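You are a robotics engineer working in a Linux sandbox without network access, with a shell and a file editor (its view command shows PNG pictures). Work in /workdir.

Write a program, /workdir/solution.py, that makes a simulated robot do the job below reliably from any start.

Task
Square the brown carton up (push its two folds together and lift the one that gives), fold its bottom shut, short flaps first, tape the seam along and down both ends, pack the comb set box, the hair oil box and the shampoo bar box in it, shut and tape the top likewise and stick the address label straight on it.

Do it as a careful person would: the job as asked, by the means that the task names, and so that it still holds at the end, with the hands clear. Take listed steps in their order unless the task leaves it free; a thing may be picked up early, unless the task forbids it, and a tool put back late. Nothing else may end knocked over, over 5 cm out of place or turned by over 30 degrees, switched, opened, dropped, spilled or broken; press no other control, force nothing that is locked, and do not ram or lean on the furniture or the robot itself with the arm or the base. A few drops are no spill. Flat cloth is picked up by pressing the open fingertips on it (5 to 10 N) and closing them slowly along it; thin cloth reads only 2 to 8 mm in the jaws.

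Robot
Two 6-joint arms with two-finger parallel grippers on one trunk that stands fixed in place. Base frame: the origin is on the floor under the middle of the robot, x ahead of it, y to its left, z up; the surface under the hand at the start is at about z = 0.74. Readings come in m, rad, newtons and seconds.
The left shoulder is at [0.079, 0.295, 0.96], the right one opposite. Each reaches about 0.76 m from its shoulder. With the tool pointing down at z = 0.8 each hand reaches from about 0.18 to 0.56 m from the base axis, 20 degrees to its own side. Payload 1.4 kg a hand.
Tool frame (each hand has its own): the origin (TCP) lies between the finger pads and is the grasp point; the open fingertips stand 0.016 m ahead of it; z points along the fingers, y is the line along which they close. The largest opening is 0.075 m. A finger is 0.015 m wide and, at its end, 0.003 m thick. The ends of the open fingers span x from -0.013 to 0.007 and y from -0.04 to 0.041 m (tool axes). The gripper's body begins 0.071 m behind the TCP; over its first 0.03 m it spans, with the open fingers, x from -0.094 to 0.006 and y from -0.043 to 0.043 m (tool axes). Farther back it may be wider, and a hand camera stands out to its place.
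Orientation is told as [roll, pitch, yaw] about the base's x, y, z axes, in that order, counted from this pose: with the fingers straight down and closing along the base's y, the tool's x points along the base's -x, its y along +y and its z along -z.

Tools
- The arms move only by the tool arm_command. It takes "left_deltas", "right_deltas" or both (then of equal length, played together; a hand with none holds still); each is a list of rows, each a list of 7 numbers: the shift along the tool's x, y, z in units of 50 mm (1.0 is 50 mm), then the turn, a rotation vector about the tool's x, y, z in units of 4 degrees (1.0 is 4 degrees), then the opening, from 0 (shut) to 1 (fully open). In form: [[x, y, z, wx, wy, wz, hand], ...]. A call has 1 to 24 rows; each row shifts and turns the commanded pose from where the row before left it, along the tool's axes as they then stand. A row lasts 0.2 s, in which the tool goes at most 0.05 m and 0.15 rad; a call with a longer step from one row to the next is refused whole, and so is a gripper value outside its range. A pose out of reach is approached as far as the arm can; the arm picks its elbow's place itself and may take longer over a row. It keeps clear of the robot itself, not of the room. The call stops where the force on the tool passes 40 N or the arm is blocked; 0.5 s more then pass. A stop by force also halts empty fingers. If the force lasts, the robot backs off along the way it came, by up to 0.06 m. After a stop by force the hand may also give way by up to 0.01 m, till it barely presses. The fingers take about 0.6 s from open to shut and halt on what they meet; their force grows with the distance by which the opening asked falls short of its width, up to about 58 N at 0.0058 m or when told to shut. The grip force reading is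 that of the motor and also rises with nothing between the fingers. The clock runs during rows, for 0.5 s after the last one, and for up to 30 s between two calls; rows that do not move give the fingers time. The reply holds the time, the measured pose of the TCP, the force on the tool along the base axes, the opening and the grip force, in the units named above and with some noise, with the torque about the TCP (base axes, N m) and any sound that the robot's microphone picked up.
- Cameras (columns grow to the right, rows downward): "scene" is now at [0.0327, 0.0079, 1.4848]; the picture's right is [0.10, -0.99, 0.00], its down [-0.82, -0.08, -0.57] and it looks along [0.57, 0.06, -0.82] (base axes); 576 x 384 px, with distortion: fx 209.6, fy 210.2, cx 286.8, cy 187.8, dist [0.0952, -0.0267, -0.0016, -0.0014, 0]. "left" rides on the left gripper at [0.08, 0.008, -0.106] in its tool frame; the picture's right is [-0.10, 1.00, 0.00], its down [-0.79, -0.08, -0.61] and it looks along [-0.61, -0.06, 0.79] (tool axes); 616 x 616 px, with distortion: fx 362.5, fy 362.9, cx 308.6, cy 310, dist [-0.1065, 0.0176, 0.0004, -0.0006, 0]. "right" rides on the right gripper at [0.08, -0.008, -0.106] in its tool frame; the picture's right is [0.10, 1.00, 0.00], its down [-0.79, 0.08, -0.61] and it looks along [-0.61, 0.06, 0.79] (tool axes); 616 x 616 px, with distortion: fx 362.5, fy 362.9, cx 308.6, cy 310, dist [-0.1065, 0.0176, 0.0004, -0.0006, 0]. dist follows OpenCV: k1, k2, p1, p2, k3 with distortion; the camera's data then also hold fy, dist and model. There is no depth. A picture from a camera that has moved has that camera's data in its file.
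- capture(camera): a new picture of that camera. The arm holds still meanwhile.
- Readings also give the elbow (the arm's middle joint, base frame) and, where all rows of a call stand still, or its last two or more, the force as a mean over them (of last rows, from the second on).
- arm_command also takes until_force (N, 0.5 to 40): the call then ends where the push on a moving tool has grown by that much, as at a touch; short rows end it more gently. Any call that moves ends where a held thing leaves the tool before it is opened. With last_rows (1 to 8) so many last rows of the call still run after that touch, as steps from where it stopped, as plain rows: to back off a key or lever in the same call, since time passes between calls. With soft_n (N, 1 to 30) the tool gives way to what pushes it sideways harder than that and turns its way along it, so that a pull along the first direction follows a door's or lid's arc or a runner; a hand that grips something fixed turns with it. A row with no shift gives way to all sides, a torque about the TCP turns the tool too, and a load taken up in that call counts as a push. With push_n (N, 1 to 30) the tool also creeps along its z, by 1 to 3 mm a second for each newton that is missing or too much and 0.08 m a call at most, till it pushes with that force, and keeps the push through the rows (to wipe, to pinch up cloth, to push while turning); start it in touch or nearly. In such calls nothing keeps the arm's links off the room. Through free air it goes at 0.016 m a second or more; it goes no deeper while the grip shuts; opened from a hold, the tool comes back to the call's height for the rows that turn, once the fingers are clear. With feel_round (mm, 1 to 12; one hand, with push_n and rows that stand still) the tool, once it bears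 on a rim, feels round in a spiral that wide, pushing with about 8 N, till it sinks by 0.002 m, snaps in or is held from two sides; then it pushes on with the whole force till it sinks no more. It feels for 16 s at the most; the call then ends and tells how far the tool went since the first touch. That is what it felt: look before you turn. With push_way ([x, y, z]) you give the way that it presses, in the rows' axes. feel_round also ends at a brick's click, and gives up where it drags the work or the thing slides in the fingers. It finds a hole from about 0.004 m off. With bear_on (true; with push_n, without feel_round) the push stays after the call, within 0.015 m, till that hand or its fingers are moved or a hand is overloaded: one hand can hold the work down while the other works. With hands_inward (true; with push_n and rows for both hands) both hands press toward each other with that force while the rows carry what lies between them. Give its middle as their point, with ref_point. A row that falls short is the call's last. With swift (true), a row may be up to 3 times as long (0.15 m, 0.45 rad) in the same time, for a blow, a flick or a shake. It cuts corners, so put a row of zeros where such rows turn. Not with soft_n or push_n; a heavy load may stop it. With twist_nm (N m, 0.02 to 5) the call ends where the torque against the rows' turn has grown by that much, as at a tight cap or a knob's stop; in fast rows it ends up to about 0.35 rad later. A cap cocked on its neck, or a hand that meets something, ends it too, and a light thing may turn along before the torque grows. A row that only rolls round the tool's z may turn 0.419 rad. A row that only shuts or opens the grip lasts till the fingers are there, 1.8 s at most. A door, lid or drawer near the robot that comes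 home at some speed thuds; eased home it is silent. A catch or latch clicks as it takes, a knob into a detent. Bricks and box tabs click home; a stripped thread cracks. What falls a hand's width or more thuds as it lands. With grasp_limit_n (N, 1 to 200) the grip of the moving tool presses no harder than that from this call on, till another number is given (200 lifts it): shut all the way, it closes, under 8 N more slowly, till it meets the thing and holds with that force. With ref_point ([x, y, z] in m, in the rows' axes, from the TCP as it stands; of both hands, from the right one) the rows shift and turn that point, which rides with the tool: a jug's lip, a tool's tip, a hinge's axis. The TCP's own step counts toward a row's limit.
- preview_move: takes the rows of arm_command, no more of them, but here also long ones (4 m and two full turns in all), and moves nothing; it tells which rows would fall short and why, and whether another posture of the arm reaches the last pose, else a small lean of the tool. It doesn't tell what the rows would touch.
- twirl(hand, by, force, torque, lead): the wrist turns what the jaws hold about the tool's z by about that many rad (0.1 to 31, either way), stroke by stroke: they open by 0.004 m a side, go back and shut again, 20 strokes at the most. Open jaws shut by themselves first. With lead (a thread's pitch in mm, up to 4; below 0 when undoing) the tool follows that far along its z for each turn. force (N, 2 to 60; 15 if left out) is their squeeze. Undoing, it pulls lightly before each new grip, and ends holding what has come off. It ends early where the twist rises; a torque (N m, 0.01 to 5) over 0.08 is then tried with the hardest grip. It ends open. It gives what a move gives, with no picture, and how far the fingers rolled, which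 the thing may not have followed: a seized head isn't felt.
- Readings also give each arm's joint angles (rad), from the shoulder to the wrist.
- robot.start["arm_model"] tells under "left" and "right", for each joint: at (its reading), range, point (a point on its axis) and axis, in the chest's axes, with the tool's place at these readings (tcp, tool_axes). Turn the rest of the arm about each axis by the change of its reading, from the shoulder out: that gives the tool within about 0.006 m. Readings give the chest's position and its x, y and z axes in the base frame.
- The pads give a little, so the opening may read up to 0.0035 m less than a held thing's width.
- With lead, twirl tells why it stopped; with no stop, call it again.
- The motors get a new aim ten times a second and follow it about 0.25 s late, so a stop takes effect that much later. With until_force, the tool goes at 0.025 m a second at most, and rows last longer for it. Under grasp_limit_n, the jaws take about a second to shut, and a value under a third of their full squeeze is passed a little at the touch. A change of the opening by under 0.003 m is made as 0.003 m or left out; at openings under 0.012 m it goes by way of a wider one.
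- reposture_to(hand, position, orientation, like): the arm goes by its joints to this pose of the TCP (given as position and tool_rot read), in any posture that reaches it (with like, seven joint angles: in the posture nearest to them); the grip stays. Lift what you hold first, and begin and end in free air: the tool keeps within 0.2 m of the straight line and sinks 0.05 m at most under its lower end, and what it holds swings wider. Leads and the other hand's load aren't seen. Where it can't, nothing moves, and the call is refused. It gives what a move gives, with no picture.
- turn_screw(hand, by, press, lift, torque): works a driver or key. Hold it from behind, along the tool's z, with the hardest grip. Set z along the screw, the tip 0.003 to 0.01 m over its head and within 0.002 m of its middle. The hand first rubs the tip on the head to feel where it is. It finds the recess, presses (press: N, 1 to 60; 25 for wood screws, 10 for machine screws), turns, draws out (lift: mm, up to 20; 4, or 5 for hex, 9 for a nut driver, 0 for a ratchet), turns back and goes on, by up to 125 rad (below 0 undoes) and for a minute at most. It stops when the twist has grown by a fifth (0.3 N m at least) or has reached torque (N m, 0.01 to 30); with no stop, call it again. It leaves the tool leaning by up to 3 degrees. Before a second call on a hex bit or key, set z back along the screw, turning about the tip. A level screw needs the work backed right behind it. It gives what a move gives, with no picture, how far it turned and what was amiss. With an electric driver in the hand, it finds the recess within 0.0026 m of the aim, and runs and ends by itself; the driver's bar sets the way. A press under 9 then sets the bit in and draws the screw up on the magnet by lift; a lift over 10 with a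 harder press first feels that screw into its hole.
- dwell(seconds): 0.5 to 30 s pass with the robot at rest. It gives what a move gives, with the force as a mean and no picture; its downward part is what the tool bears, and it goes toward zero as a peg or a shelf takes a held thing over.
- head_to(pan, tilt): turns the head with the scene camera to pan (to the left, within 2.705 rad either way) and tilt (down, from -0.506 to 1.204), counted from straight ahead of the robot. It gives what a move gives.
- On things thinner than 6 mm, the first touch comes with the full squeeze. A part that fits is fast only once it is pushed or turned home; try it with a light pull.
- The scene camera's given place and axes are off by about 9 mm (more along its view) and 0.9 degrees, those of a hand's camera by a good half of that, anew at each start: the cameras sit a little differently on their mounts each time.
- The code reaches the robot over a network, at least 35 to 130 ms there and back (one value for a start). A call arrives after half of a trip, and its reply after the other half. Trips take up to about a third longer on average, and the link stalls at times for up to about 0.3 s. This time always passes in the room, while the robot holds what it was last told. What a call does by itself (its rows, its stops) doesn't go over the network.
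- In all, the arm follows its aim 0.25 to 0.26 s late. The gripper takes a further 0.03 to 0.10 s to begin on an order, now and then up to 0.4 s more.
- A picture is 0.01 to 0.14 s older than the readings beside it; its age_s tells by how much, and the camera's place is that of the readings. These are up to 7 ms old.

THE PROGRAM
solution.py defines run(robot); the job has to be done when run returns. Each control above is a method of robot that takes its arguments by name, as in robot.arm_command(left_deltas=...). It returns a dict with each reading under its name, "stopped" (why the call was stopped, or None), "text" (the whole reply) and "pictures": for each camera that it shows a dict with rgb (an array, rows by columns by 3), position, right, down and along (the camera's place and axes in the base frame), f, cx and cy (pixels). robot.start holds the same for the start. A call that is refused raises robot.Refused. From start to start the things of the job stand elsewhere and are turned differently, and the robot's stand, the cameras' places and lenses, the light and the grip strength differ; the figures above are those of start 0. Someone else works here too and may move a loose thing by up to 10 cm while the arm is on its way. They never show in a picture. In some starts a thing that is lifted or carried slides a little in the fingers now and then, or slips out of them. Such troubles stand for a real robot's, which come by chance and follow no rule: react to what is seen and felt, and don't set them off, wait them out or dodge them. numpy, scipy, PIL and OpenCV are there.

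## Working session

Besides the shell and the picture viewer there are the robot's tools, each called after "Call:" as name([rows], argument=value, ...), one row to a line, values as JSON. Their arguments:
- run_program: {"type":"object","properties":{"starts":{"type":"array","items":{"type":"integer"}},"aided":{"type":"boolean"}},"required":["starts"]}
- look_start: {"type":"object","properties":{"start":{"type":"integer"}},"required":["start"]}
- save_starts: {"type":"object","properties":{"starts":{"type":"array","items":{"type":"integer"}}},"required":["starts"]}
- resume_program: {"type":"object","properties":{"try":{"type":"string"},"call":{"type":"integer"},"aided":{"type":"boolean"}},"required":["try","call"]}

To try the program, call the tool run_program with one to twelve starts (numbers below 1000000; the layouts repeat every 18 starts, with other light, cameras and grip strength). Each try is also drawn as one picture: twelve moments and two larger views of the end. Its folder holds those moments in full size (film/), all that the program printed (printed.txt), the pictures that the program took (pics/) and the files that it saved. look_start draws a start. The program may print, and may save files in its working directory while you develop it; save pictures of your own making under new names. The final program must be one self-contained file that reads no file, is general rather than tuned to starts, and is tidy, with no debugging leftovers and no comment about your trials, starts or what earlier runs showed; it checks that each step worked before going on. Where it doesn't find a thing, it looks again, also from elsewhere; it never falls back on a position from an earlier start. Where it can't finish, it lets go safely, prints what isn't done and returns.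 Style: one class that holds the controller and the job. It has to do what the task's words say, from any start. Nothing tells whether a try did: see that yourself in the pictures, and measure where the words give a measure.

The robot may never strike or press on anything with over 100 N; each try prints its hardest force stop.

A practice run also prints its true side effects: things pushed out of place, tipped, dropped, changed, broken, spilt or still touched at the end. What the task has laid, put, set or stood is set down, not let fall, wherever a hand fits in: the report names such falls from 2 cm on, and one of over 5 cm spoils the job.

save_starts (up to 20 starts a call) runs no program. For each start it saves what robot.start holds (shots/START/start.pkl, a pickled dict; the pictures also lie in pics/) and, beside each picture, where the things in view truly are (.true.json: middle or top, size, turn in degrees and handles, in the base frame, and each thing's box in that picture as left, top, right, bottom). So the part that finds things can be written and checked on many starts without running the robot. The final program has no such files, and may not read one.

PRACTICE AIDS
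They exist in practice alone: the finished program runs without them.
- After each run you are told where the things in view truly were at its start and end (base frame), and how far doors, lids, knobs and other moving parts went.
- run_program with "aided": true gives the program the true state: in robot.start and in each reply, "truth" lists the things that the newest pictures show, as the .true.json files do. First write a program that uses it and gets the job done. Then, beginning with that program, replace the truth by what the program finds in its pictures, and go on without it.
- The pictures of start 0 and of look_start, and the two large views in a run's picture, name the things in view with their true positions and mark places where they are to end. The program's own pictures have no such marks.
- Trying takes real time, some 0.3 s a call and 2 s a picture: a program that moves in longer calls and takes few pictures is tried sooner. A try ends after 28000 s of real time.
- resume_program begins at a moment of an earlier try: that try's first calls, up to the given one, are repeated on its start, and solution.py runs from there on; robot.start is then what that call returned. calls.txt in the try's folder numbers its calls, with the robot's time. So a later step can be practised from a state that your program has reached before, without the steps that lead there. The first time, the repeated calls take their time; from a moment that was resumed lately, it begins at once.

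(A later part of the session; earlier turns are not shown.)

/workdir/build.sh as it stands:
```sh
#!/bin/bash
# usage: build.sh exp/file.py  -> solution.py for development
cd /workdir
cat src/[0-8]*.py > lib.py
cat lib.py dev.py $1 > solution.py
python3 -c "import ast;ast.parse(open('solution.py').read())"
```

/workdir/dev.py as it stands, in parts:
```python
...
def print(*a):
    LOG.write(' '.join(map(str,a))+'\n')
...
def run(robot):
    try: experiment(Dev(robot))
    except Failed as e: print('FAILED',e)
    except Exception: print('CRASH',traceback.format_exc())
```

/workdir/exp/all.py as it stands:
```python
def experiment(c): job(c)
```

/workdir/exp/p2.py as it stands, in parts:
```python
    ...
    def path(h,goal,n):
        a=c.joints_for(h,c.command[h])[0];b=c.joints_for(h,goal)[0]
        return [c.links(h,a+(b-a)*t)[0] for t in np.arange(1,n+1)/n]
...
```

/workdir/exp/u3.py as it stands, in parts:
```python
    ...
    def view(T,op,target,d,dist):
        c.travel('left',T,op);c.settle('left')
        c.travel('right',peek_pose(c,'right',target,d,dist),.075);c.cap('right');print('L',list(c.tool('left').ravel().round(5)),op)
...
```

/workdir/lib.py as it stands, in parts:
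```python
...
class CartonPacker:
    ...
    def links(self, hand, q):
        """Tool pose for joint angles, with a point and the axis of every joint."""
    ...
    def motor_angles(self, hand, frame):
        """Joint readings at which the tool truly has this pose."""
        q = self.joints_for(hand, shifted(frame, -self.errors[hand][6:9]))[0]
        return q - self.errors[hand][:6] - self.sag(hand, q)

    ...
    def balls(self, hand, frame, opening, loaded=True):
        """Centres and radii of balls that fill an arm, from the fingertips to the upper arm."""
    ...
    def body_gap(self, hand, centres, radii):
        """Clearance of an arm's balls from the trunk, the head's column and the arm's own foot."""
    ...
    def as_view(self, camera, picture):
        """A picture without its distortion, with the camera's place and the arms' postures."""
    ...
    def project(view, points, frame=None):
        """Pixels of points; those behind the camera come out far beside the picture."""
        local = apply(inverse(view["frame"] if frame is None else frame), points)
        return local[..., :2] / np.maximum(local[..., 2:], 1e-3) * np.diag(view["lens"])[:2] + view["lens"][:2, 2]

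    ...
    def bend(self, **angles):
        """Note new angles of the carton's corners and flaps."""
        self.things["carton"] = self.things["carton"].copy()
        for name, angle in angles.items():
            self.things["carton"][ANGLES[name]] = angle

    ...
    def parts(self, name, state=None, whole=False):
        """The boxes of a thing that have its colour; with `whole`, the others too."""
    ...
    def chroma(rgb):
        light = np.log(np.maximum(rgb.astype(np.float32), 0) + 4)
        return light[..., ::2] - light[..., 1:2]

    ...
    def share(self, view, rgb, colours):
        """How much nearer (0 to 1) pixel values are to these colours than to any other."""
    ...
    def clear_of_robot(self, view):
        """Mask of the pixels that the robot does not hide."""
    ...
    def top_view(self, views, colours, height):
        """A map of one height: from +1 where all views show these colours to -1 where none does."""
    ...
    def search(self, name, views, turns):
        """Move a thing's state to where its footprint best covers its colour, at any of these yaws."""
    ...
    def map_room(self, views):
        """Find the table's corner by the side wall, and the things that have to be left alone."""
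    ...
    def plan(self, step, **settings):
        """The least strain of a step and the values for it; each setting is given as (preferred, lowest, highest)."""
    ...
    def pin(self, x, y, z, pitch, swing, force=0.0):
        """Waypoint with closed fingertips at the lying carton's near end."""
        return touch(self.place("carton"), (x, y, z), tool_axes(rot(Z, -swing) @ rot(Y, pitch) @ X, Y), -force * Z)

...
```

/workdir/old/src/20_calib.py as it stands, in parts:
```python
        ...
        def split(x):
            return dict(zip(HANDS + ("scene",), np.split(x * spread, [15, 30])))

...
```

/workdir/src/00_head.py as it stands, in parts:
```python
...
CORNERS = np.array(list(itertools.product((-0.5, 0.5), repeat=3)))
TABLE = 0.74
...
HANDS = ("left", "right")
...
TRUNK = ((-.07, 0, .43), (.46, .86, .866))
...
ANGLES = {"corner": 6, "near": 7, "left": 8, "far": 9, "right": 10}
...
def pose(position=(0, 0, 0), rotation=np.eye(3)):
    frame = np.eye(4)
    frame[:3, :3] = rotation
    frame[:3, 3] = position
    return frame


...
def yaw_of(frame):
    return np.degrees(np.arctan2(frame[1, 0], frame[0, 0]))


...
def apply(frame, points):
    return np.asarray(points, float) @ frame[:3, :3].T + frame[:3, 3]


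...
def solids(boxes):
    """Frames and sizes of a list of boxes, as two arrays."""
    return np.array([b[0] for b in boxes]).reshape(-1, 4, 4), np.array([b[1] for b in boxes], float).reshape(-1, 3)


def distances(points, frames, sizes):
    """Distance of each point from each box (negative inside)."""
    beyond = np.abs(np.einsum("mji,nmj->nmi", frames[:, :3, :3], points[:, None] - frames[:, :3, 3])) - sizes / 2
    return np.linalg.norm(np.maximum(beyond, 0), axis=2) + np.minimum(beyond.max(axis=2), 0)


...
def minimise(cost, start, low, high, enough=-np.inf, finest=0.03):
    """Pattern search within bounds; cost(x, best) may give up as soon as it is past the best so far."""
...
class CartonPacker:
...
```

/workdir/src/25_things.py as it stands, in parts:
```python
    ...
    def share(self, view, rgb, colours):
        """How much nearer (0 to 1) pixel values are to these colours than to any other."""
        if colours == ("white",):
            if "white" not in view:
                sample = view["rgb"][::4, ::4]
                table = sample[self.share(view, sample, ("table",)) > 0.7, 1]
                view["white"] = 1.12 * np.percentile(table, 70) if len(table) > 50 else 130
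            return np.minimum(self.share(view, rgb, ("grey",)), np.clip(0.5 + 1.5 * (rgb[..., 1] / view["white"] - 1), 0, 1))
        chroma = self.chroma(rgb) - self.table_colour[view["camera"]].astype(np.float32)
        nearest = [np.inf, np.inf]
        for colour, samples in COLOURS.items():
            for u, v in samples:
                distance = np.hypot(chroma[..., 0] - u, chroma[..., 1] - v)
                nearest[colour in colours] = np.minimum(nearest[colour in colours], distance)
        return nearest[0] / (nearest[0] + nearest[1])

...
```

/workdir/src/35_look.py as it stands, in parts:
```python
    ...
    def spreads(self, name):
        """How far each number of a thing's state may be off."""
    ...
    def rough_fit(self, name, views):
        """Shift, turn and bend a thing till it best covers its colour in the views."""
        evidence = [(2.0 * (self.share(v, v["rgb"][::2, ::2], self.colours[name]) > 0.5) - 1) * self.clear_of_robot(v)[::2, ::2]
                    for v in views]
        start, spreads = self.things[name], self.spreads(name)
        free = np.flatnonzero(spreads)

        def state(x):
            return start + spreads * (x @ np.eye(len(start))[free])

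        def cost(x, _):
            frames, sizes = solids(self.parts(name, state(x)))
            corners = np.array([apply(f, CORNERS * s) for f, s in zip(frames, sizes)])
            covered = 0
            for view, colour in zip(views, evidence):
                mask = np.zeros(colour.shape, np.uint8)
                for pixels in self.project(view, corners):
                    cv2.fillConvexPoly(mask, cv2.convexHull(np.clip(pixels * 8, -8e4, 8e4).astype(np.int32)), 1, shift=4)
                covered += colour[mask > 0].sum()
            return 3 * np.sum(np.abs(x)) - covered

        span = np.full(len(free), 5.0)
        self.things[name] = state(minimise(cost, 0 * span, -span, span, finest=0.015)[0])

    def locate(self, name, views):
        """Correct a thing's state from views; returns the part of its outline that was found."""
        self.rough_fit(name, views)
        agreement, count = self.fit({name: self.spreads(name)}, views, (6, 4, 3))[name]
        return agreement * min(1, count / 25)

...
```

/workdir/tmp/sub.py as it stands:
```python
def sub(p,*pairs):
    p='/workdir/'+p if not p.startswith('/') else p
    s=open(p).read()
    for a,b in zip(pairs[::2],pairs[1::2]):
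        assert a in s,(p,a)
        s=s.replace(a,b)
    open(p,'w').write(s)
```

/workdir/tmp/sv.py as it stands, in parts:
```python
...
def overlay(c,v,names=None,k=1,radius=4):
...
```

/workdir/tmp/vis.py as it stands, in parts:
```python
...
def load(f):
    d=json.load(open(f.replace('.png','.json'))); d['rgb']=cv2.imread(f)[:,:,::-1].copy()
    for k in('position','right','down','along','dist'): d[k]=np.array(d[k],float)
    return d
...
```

```bash
cd /workdir && cat > tmp/ob.py <<'E'
# saved observations of a run: c,views,before = obs(run,call)
import sys;sys.path.insert(0,'/workdir/tmp')
from sv import *
import re
def obs(run,call):
    d=f'/workdir/runs/{run}';A,before,V0,last=pickle.load(open(f'{d}/obs_{call}.pkl','rb'));n=int(run.split('start')[1])
    class R_: start=pickle.load(open(f'/workdir/shots/{n%18}/start.pkl','rb'))
    c=CartonPacker(R_);m=pickle.load(open(sorted(glob.glob(d+'/mark_*.pkl'))[0],'rb'));c.mount=m['mount'];c.chest=m['chest'];c.__dict__.update(A)
    fs=sorted([f for f in glob.glob(d+'/pics/*.png') if '/000_' not in f],key=lambda f:int(f.split('/')[-1].split('_')[0]))
    V=[{**c.as_view(v['camera'],load(f)),**v} for v,f in zip(V0,fs[last-len(V0):last])]
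    return c,V,before
def seen(run,name='carton',kind='SEE'):
    return [(int(re.search(r'#(\d+)',l)[1]),l.strip()) for l in open(f'/workdir/runs/{run}/log.txt') if l.strip().startswith(kind) and f' {name} q' in l and 'q []' not in l]
def show(c,V,names=None,w=420,cols=3):
    ims=[cv2.resize(overlay(c,v,names),(w,w*v['rgb'].shape[0]//v['rgb'].shape[1]),interpolation=cv2.INTER_AREA) for v in V]
    ims=[np.pad(i,((0,w-len(i)),(0,0),(0,0))) for i in ims];ims+=[ims[0]*0]*(-len(ims)%cols)
    cv2.imwrite('/workdir/tmp/m.png',np.vstack([np.hstack(ims[i:i+cols]) for i in range(0,len(ims),cols)])[...,::-1])
E
cat > tmp/t1.py <<'E'
from ob import *
c,V,b=obs('069_start0',268);show(c,V,['carton'])
def cover(c,name,state,views):
    frames,sizes=solids(c.parts(name,state));corners=np.array([apply(f,CORNERS*s) for f,s in zip(frames,sizes)]);out=[]
    for v in views:
        colour=(2.0*(c.share(v,v["rgb"][::2,::2],c.colours[name])>0.5)-1)*c.clear_of_robot(v)[::2,::2]
        mask=np.zeros(colour.shape,np.uint8)
        for px in c.project(v,corners): cv2.fillConvexPoly(mask,cv2.convexHull(np.clip(px*8,-8e4,8e4).astype(np.int32)),1,shift=4)
        out.append(colour[mask>0].sum())
    return np.array(out)
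for run,call in(('069_start0',268),('069_start3',125),('069_start14',145),('069_start14',165),('069_start14',185)):
    c,V,b=obs(run,call);s=c.things['carton'];print(run,call,s[6:].round())
    for i in(7,8,9,10):
        r=[]
        for a in(-15,0,15,30,45,60,75,90,105):
            t=s.copy();t[i]=a;r.append(cover(c,'carton',t,V).sum())
        print('  ',i,(np.array(r)-max(r)).astype(int))
E
cd tmp && OMP_NUM_THREADS=1 python3 t1.py
```

```text
069_start0 268 [92.  0.  0.  0. 51.]
   7 [-417    0  -35  -99 -143 -144 -137 -127 -127]
   8 [-215    0  -21  -76 -141 -144 -145 -144 -143]
   9 [ -144     0  -164  -849 -1506 -1795 -1793 -1791 -1791]
   10 [-223 -142  -85  -40  -14    0   -3   -6   -7]
069_start3 125 [88. -0.  0.  1. 26.]
   7 [-295    0  -25  -51  -49  -37  -27  -25  -25]
   8 [-200    0  -23 -118 -188 -192 -192 -192 -189]
   9 [ -168     0  -178  -826 -1410 -1631 -1628 -1620 -1620]
   10 [-116  -25   -7    0  -49 -114 -110 -113 -113]
069_start14 145 [92.  0. -1.  1. 26.]
   7 [-339    0  -21  -39  -51  -49  -43  -37  -37]
   8 [-201    0   -5  -73 -133 -133 -134 -133 -133]
   9 [ -143     0  -104  -778 -1367 -1555 -1550 -1548 -1548]
   10 [-128  -63    0   -4  -27  -81  -85  -86  -87]
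069_start14 165 [88.  1. 97. -3. 97.]
   7 [-521    0 -258 -400 -419 -481 -595 -721 -747]
   8 [-537 -569 -543 -354 -127    0   -1   -1    0]
   9 [  -92     0  -339 -1119 -1886 -2339 -2424 -2377 -2354]
   10 [-1108 -1051  -891  -667  -462  -240    -2    -1     0]
069_start14 185 [87. 44. 98. -2. 98.]
   7 [-775 -615 -439 -213    0 -185 -528 -807 -857]
   8 [-538 -481 -405 -236  -41    0    0    0    0]
   9 [ -134     0  -318 -1087 -1872 -2410 -2371 -2354 -2356]
   10 [-993 -914 -709 -480 -251  -67    0    0    0]
```

View /workdir/tmp/m.png

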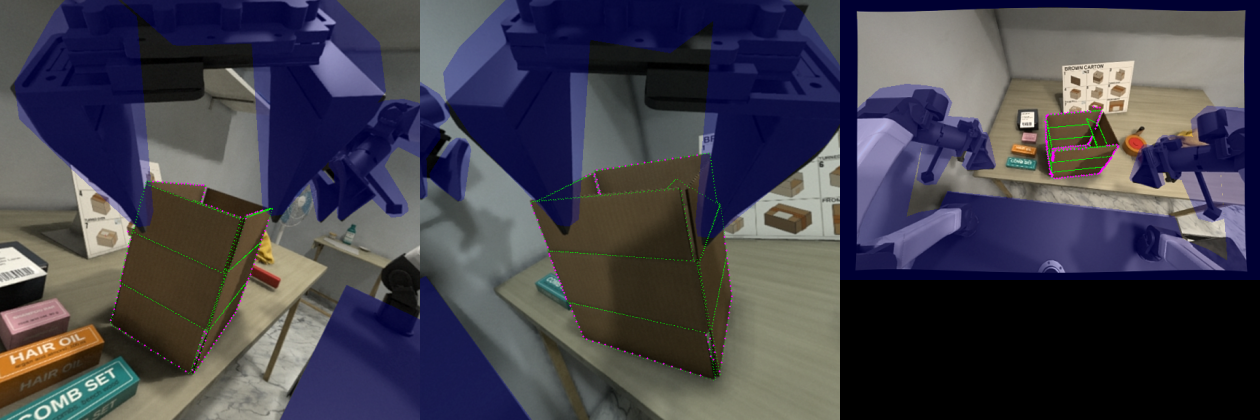

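```bash
cd /workdir && cat > tmp/t1.py <<'E'
from ob import *
for run,call in(('069_start0',268),('069_start3',125),('069_start14',145)):
    c,V,b=obs(run,call);c.bend(right=0);print(run,{k:v for k,v in c.table_colour.items()})
    for v in V:
        frames,sizes=solids(c.parts('carton'));mask=np.zeros(v['valid'].shape,np.uint8)
        for px in c.project(v,np.array([apply(f,CORNERS*s) for f,s in zip(frames,sizes)])): cv2.fillConvexPoly(mask,cv2.convexHull(px.astype(np.int32)),1)
        m=(cv2.erode(mask,np.ones((7,7)))>0)&(c.clear_of_robot(v)>0);P=v['rgb'][m];out=[]
        for lo,hi in((0,12),(12,18),(18,25),(25,35),(35,50),(50,255)):
            p=P[(P[:,1]>=lo)&(P[:,1]<hi)]
            if len(p)>30: out.append(f"{lo}:{len(p)} {np.median(c.chroma(p)-c.table_colour[v['camera']],0).round(2)} {(c.share(v,p,('brown',))>.5).mean():.2f}")
        print('  ',v['camera'],' | '.join(out))
E
cd tmp && OMP_NUM_THREADS=1 python3 t1.py
```

```text
069_start0 {'left': array([ 0.05, -0.2 ]), 'right': array([-0.01, -0.17]), 'scene': array([ 0.08, -0.22])}
   left 0:33 [ 0.31 -0.56] 0.00 | 12:571 [ 0.22 -0.31] 0.34 | 18:1862 [ 0.21 -0.3 ] 0.48 | 25:5611 [ 0.19 -0.25] 0.84 | 35:26699 [ 0.17 -0.22] 1.00 | 50:4309 [ 0.16 -0.15] 1.00
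   right 0:225 [ 0.23 -0.37] 0.13 | 12:769 [ 0.18 -0.29] 0.38 | 18:2748 [ 0.18 -0.27] 0.74 | 25:24051 [ 0.16 -0.22] 0.99 | 35:30493 [ 0.17 -0.18] 1.00 | 50:1308 [ 0.15 -0.16] 1.00
   scene 12:84 [ 0.31 -0.43] 0.08 | 18:381 [ 0.26 -0.35] 0.30 | 25:607 [ 0.25 -0.35] 0.26 | 35:1099 [ 0.17 -0.19] 1.00 | 50:3855 [ 0.16 -0.15] 0.98
069_start3 {'left': array([ 0.04, -0.16]), 'right': array([ 0.11, -0.21]), 'scene': array([ 0.09, -0.19])}
   left 0:44 [ 0.34 -0.74] 0.00 | 12:118 [ 0.25 -0.39] 0.23 | 18:662 [ 0.23 -0.31] 0.40 | 25:3572 [ 0.2  -0.25] 0.76 | 35:28255 [ 0.16 -0.2 ] 0.99 | 50:4393 [ 0.15 -0.14] 0.99
   right 12:91 [ 0.25 -0.34] 0.16 | 18:394 [ 0.17 -0.23] 0.41 | 25:2339 [ 0.18 -0.25] 0.85 | 35:25142 [ 0.17 -0.21] 1.00 | 50:31097 [ 0.17 -0.17] 1.00
   scene 0:47 [ 0.45 -0.73] 0.00 | 12:138 [ 0.3  -0.45] 0.09 | 18:484 [ 0.27 -0.37] 0.28 | 25:904 [ 0.24 -0.32] 0.35 | 35:1372 [ 0.16 -0.19] 0.98 | 50:5140 [ 0.16 -0.15] 0.98
069_start14 {'left': array([ 0.05, -0.2 ]), 'right': array([ 0.04, -0.2 ]), 'scene': array([ 0.08, -0.23])}
   left 12:66 [ 0.26 -0.4 ] 0.12 | 18:915 [ 0.21 -0.29] 0.50 | 25:3716 [ 0.19 -0.25] 0.79 | 35:30265 [ 0.16 -0.2 ] 1.00 | 50:5461 [ 0.15 -0.14] 0.98
   right 12:59 [ 0.25 -0.4 ] 0.03 | 18:267 [ 0.15 -0.19] 0.21 | 25:1598 [ 0.18 -0.25] 0.86 | 35:25197 [ 0.17 -0.21] 1.00 | 50:32744 [ 0.16 -0.16] 1.00
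   scene 18:147 [ 0.26 -0.39] 0.15 | 25:1009 [ 0.24 -0.33] 0.25 | 35:945 [ 0.17 -0.19] 0.99 | 50:5555 [ 0.15 -0.15] 0.98
```

```bash
cd /workdir && cat tmp/sub.py && python3 - <<'E'
import sys;sys.path.insert(0,'tmp')
from sub import sub
sub('src/25_things.py','''        chroma = self.chroma(rgb) - self.table_colour[view["camera"]].astype(np.float32)
        nearest''','''        # Deep shade, lit only by its own walls, is more strongly coloured.
        chroma = (self.chroma(rgb) - self.table_colour[view["camera"]].astype(np.float32)) * np.clip(rgb[..., 1:2] / np.float32(42), 0.6, 1)
        nearest''')
sub('src/35_look.py','''            return 3 * np.sum(np.abs(x)) - covered

        span = np.full(len(free), 5.0)
        self.things[name] = state(minimise(cost, 0 * span, -span, span, finest=0.015)[0])
''','''            return np.abs(x) @ np.where(flap, 10, 3) - covered

        low, high = (np.where(flap, (limit - start[free]) / spreads[free], span) for limit, span in ((-30, -5), (110, 5)))
        self.things[name] = state(minimise(cost, np.zeros(len(free)), low, high, finest=0.015)[0])
''','''        free = np.flatnonzero(spreads)

''','''        free = np.flatnonzero(spreads)
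        flap = free >= ANGLES["near"]

''')
E
./build.sh exp/all.py; cat > tmp/t1.py <<'E'
from ob import *
for run in ('069_start0','069_start3','069_start14'):
  for call,l in seen(run):
    c,V,b=obs(run,call)
    if c.stance=='lying': continue
    print(run,l[:8],l[l.index('TRUE'):l.index('off')],c.things['carton'][:2]-np.array(re.search(r'off \[(.*?)\]',l)[1].split(),float)/1e3)
    V=V[:3];c.things['carton']=b;t=time.time();q=c.locate('carton',V);s=c.things['carton'];print('     ',round(q,2),s[:2],s[5:].round(),round(time.time()-t))
    if q<.6:
      for k in(1,0):
        c.things['carton']=np.r_[b[:7],b[7:]*k];c.search('carton',V,b[5]+np.arange(-88,92,4));s0=c.things['carton'][[0,1,5]];q=c.locate('carton',V);s=c.things['carton'];print('        search',s0,round(q,2),s[:2],s[5:].round())
E
cd tmp && OMP_NUM_THREADS=1 python3 t1.py
```

```text
def sub(p,*pairs):
    p='/workdir/'+p if not p.startswith('/') else p
    s=open(p).read()
    for a,b in zip(pairs[::2],pairs[1::2]):
        assert a in s,(p,a)
        s=s.replace(a,b)
    open(p,'w').write(s)
069_start0 SEE #268 TRUE W=92 bb=1 bt=-1 ft=2 lb=1 lt=1  [ 0.4086 -0.069 ]
      0.95 [ 0.4085 -0.068 ] [12. 92.  0.  0. -0. -1.] 0
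069_start0 SEE #294 TRUE W=86 bt=1 fb=-2 lb=40 lt=2 rb=5  [0.3976 0.0259]
      0.36 [ 0.3992 -0.016 ] [ 16. 102.  -1.  93.  -4.  17.] 0
        search [0.406  0.014  8.1735] 0.93 [0.3994 0.0183] [ 8. 86. -0. 97. -1.  5.]
        search [0.406  0.014  8.1735] 0.88 [0.3994 0.0183] [ 8. 86. -0. 14. -1.  5.]
069_start0 SEE #315 TRUE W=85 bt=1 fb=-2 lb=40 lt=2 rb=5  [ 0.4337 -0.0708]
      0.9 [ 0.4354 -0.0801] [13. 85. 30. 62. -1.  4.] 0
069_start0 SEE #342 TRUE W=88 bt=1 fb=1 ft=1 lb=40 rb=4  [0.4573 0.001 ]
      0.43 [ 0.4626 -0.0175] [ 3. 94. 31. 73.  4. 10.] 0
        search [ 0.422  -0.002  93.0185] 0.22 [0.4712 0.0077] [ 83.  93. -13.  67.  -2.  11.]
        search [ 0.422  -0.002  93.0185] 0.33 [ 0.4728 -0.0117] [102.  90. -17.  19.  35.  15.]
069_start0 SEE #362 TRUE W=87 fb=1 ft=1 lb=40 rb=4  [ 0.429  -0.0646]
      0.91 [ 0.4294 -0.0689] [12. 87.  4. 63. -2.  3.] 0
069_start3 SEE #125 TRUE W=88 bb=2 ft=2  [ 0.4118 -0.0717]
      0.9 [ 0.4147 -0.0756] [14. 88. -0.  0.  1. -1.] 0
069_start3 SEE #157 TRUE W=86 bb=1 bt=5 fb=-1 lb=54 lt=1 rb=17 rt=-1  [0.3978 0.0213]
      0.44 [ 0.4035 -0.0124] [19. 99.  2. 94. -6. 21.] 0
        search [  0.37     0.018  -73.7161] 0.28 [0.4161 0.0227] [-93.  98.   3.  96.   9.  63.]
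        search [  0.37     0.022  -73.7161] 0.3 [0.4163 0.0229] [-93.  98.   1.  12.   6.  54.]
069_start14 SEE #145 TRUE W=92 bb=1 ft=2 lb=1  [ 0.4073 -0.0703]
      0.92 [ 0.4082 -0.0665] [12. 92.  0. -1.  1.  1.] 0
069_start14 SEE #165 TRUE W=88 bb=-1 bt=2 fb=-2 lb=100 rb=98  [ 0.4101 -0.0631]
      0.89 [ 0.4113 -0.0644] [12. 88.  1. 97. -3. 97.] 0
069_start14 SEE #185 TRUE W=88 bb=-1 bt=2 fb=45 lb=100 rb=98  [ 0.4147 -0.0608]
      0.86 [ 0.4159 -0.0622] [12. 88. 44. 97. -2. 98.] 0
069_start14 SEE #219 TRUE W=90 bb=28 bt=1 fb=44 ft=-42 lb=100 lt=1 rb=98  [ 0.4417 -0.0378]
      0.38 [ 0.4263 -0.0444] [ 28.  98.  73.  75.  26. 101.] 0
        search [ 0.386  -0.022  -0.2143] 0.34 [ 0.4235 -0.048 ] [ 25. 100.   2.  60.  97. 104.]
        search [ 0.346  -0.038  11.7857] 0.12 [ 0.4011 -0.0515] [ 22.  99. 100.  54.  21.  74.]
```

```bash
cd /workdir && cat > tmp/t1.py <<'E'
from ob import *
for call,z in((241,.04),(203,.04),(203,.0105),(152,.04),(101,.04)):
    c,V,b=obs('069_start10',call);T=c.pin(-.15,-.02,z,60,50)[0];N=c.links('left',c.motor_angles('left',T))[0]
    B=c.balls('left',N,0);g=distances(B[0],*solids([(pose(TRUNK[0]),TRUNK[1])]))[:,0]-B[1]
    print(call,z,c.body_gap('left',*c.balls('left',T,0)).round(3),c.body_gap('left',*B).round(3),g.argmin(),B[0][g.argmin()],(N-T)[:3,3])
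c,V,b=obs('069_start10',241);print(c.table_corner[:3,3],yaw_of(c.table_corner))
cv2.imwrite('/workdir/tmp/m.png',plan(c,V,2)[100:560,150:750,::-1])
E
cd tmp && OMP_NUM_THREADS=1 python3 t1.py
```

```text
241 0.04 0.028 0.023 15 [ 0.198  -0.0534  0.8722] [ 0.0007 -0.019   0.0052]
203 0.04 0.025 0.021 15 [ 0.1957 -0.0527  0.8722] [ 0.0006 -0.0191  0.0052]
203 0.0105 0.016 0.012 18 [0.2001 0.0062 0.8892] [ 0.0008 -0.0194  0.0048]
152 0.04 0.01 0.006 15 [ 0.1798 -0.0544  0.8723] [-0.0001 -0.0195  0.0049]
101 0.04 -0.007 -0.007 15 [ 0.1606 -0.0502  0.8723] [-0.0007 -0.02    0.0047]
[-0.0917  0.2518  0.74  ] 20.0
```

View /workdir/tmp/m.png

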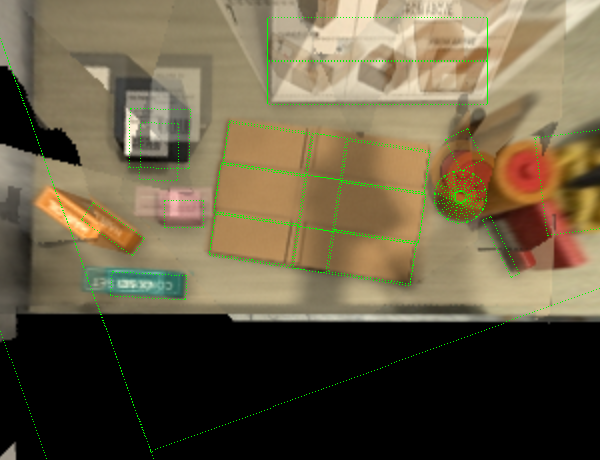

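```bash
cd /workdir && cat src/30_survey.py
```

```text
    # ------------------------------------------------------------------ the room

    def survey(self):
        """Look at the table from all sides, calibrate the robot on those views and find everything."""
        views = []
        for angles in (REST,) + SURVEY + (REST,):
            self.move(**{h: [(f, FULL_OPENING) for f in self.by_joints(h, self.motor_angles(h, self.aim[h]), np.radians(angles))]
                         for h in HANDS}, speed=1.25)
            views += self.looks(*(CAMERAS if angles in (REST, SURVEY[1], SURVEY[4], SURVEY[8]) else HANDS))
        self.take_in(views)

    def take_in(self, views):
        self.balance(views)
        self.calibrate(views)
        self.things["carton"] = np.r_[0, 0, TABLE, 0, 0, 0, 2, np.zeros(4)]
        self.search("carton", views, range(-88, 90, 4))
        for name, height in [("gun", 0), ("label", 0.075)] + [(n, size[2] / 2) for n, size in BOXES.items()]:
            self.things[name] = np.array([0, 0, TABLE + height, 0, 0, 0])
            self.search(name, views, self.things["carton"][5] + np.arange(-90, 270 if name == "gun" else 90, 5))
        spreads = {n: np.r_[ON_TABLE, np.zeros(len(state) - 6)] for n, state in self.things.items()}
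        self.fit(spreads, views, (8, 4))
        self.note_feeder()
        self.seen = self.fit(spreads, views, (6, 4, 3), cameras=True)
        self.note_feeder()
        self.map_room(views)

    def note_feeder(self):
        self.fixtures["feeder"] = self.place("label") @ pose(FEEDER[0]), FEEDER[1]

    def map_room(self, views):
        """Find the table's corner by the side wall, and the things that have to be left alone."""
        cells, heading = self.grid(*MAP, TABLE), self.things["carton"][5]
        frames, sizes = self.surroundings()
        taken = distances(cells.reshape(-1, 3), frames, sizes + (0, 0, 0.15)).min(1).reshape(cells.shape[:2]) < 0.015
        table = np.where(taken, 1, self.top_view(views, ("table",), TABLE)).astype(np.float32)
        near, bins, best = np.linalg.norm(cells[..., :2], axis=2) < 0.8, np.arange(-1, 1, CELL), (-np.inf,)
        for yaw in np.arange(-25, 26) + np.round(heading):
            local = cells[near] @ rot(Z, yaw)
            sums = np.histogram2d(-local[:, 0], local[:, 1], bins, weights=table[near] - 0.1)[0].cumsum(0).cumsum(1)
            i, j = np.unravel_index(sums.argmax(), sums.shape)
            best = max(best, (sums[i, j], yaw, -bins[i + 1], bins[j + 1]))
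        self.table_corner = on_table(0, 0, best[1]) @ pose((*best[2:], 0))
        self.fixtures["table"] = self.table_corner @ pose((1, -1, -0.1)), (2.02, 2, 0.2)
        self.fixtures["wall"] = self.table_corner @ pose((0, 0.1, 0)), (4, 0.2, 2)

        width, length, lean = LEAFLET
        x, y, _ = np.moveaxis(self.grid(*[(-0.26, 0.261)] * 2, 0), 2, 0)
        sheet = (x > 0) & (x < 0.07) & (np.abs(y) < width / 2)
        template = 2.0 * sheet - ((x > -0.04) & (x < 0.07) & (np.abs(y) < width / 2 + 0.03))
        evidence = np.where(taken, 0, self.top_view(views, ("white",), TABLE) - table + 0.5).astype(np.float32) / 2
        self.leaflet = score, *foot = self.best_match(evidence, template, best[1] + np.arange(-30, 31, 2))
        if score > 0.2:
            self.fixtures["leaflet"] = on_table(*foot) @ pose(rotation=rot(Y, lean)) @ pose((0.04, 0, length / 2)), (0.09, width + 0.02, length)

        cloth = (self.top_view(views, ("yellow",), TABLE + 0.015) > 0).astype(np.uint8)
        for contour in cv2.findContours(cloth, cv2.RETR_EXTERNAL, cv2.CHAIN_APPROX_NONE)[0]:
            if cv2.contourArea(contour) * CELL ** 2 > 0.004:
                centre, size, yaw = cv2.minAreaRect(cells[contour[:, 0, 1], contour[:, 0, 0], :2].astype(np.float32))
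                self.fixtures[f"cloth {len(self.fixtures)}"] = on_table(*centre, yaw), (*size, 0.07)
```

```bash
cd /workdir && cat >> tmp/ob.py <<'E'
def surveyed(run):
    d=f'/workdir/runs/{run}';n=int(run.split('start')[1])
    class R_: start=pickle.load(open(f'/workdir/shots/{n%18}/start.pkl','rb'))
    c=CartonPacker(R_);m=pickle.load(open(d+'/mark_0.pkl','rb'));c.__dict__.update({k:m[k] for k in('mount','chest','things','fixtures','errors','table_corner','table_colour')})
    fs=sorted([f for f in glob.glob(d+'/pics/*.png') if '/000_' not in f],key=lambda f:int(f.split('/')[-1].split('_')[0]))[:m['pic']];V=[]
    for f in fs:
        v=c.as_view(f.split('_')[-1][:-4],load(f));q=v.get('q',V and V[-1].get('q'));v['arms']={h:(q,.075) for h in HANDS};V.append(v)
    return c,V
E
cat > tmp/t1.py <<'E'
from ob import *
ims=[]
for r in('069_start10','069_start0','069_start3','069_start14'):
    c,V=surveyed(r);print(c.table_corner[:2,3],yaw_of(c.table_corner),c.things['carton'][5]);t=c.top_view(V,('table',),TABLE)
    c.fixtures={'feeder':c.fixtures['feeder']};c.map_room(V);print('   ',c.table_corner[:2,3],yaw_of(c.table_corner),np.round(c.leaflet,2))
    ims.append(np.hstack([((t[::-1,::-1,None]+1)*127).astype(np.uint8).repeat(3,2),plan(c,V,1)]))
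cv2.imwrite('/workdir/tmp/m.png',np.vstack(ims[:2])[...,::-1])
E
cd tmp && OMP_NUM_THREADS=1 python3 t1.py
```

```text
[-0.0917  0.2518] 20.0 -5.083289082783454
    [-0.0075  0.4882] -1.0 [ 0.53  0.6  -0.21  1.  ]
[0.264 0.428] 0.0 1.0512084098526462
    [0.264 0.428] 0.0 [ 0.47  0.75 -0.21 12.  ]
[0.264 0.428] 0.0 -14.074518717437572
    [0.264 0.432] 0.0 [ 0.34  0.12 -0.64 -2.  ]
[0.264 0.432] 0.0 -20.725958881843614
    [0.264 0.432] 0.0 [ 0.39  0.7  -0.13  0.  ]
```

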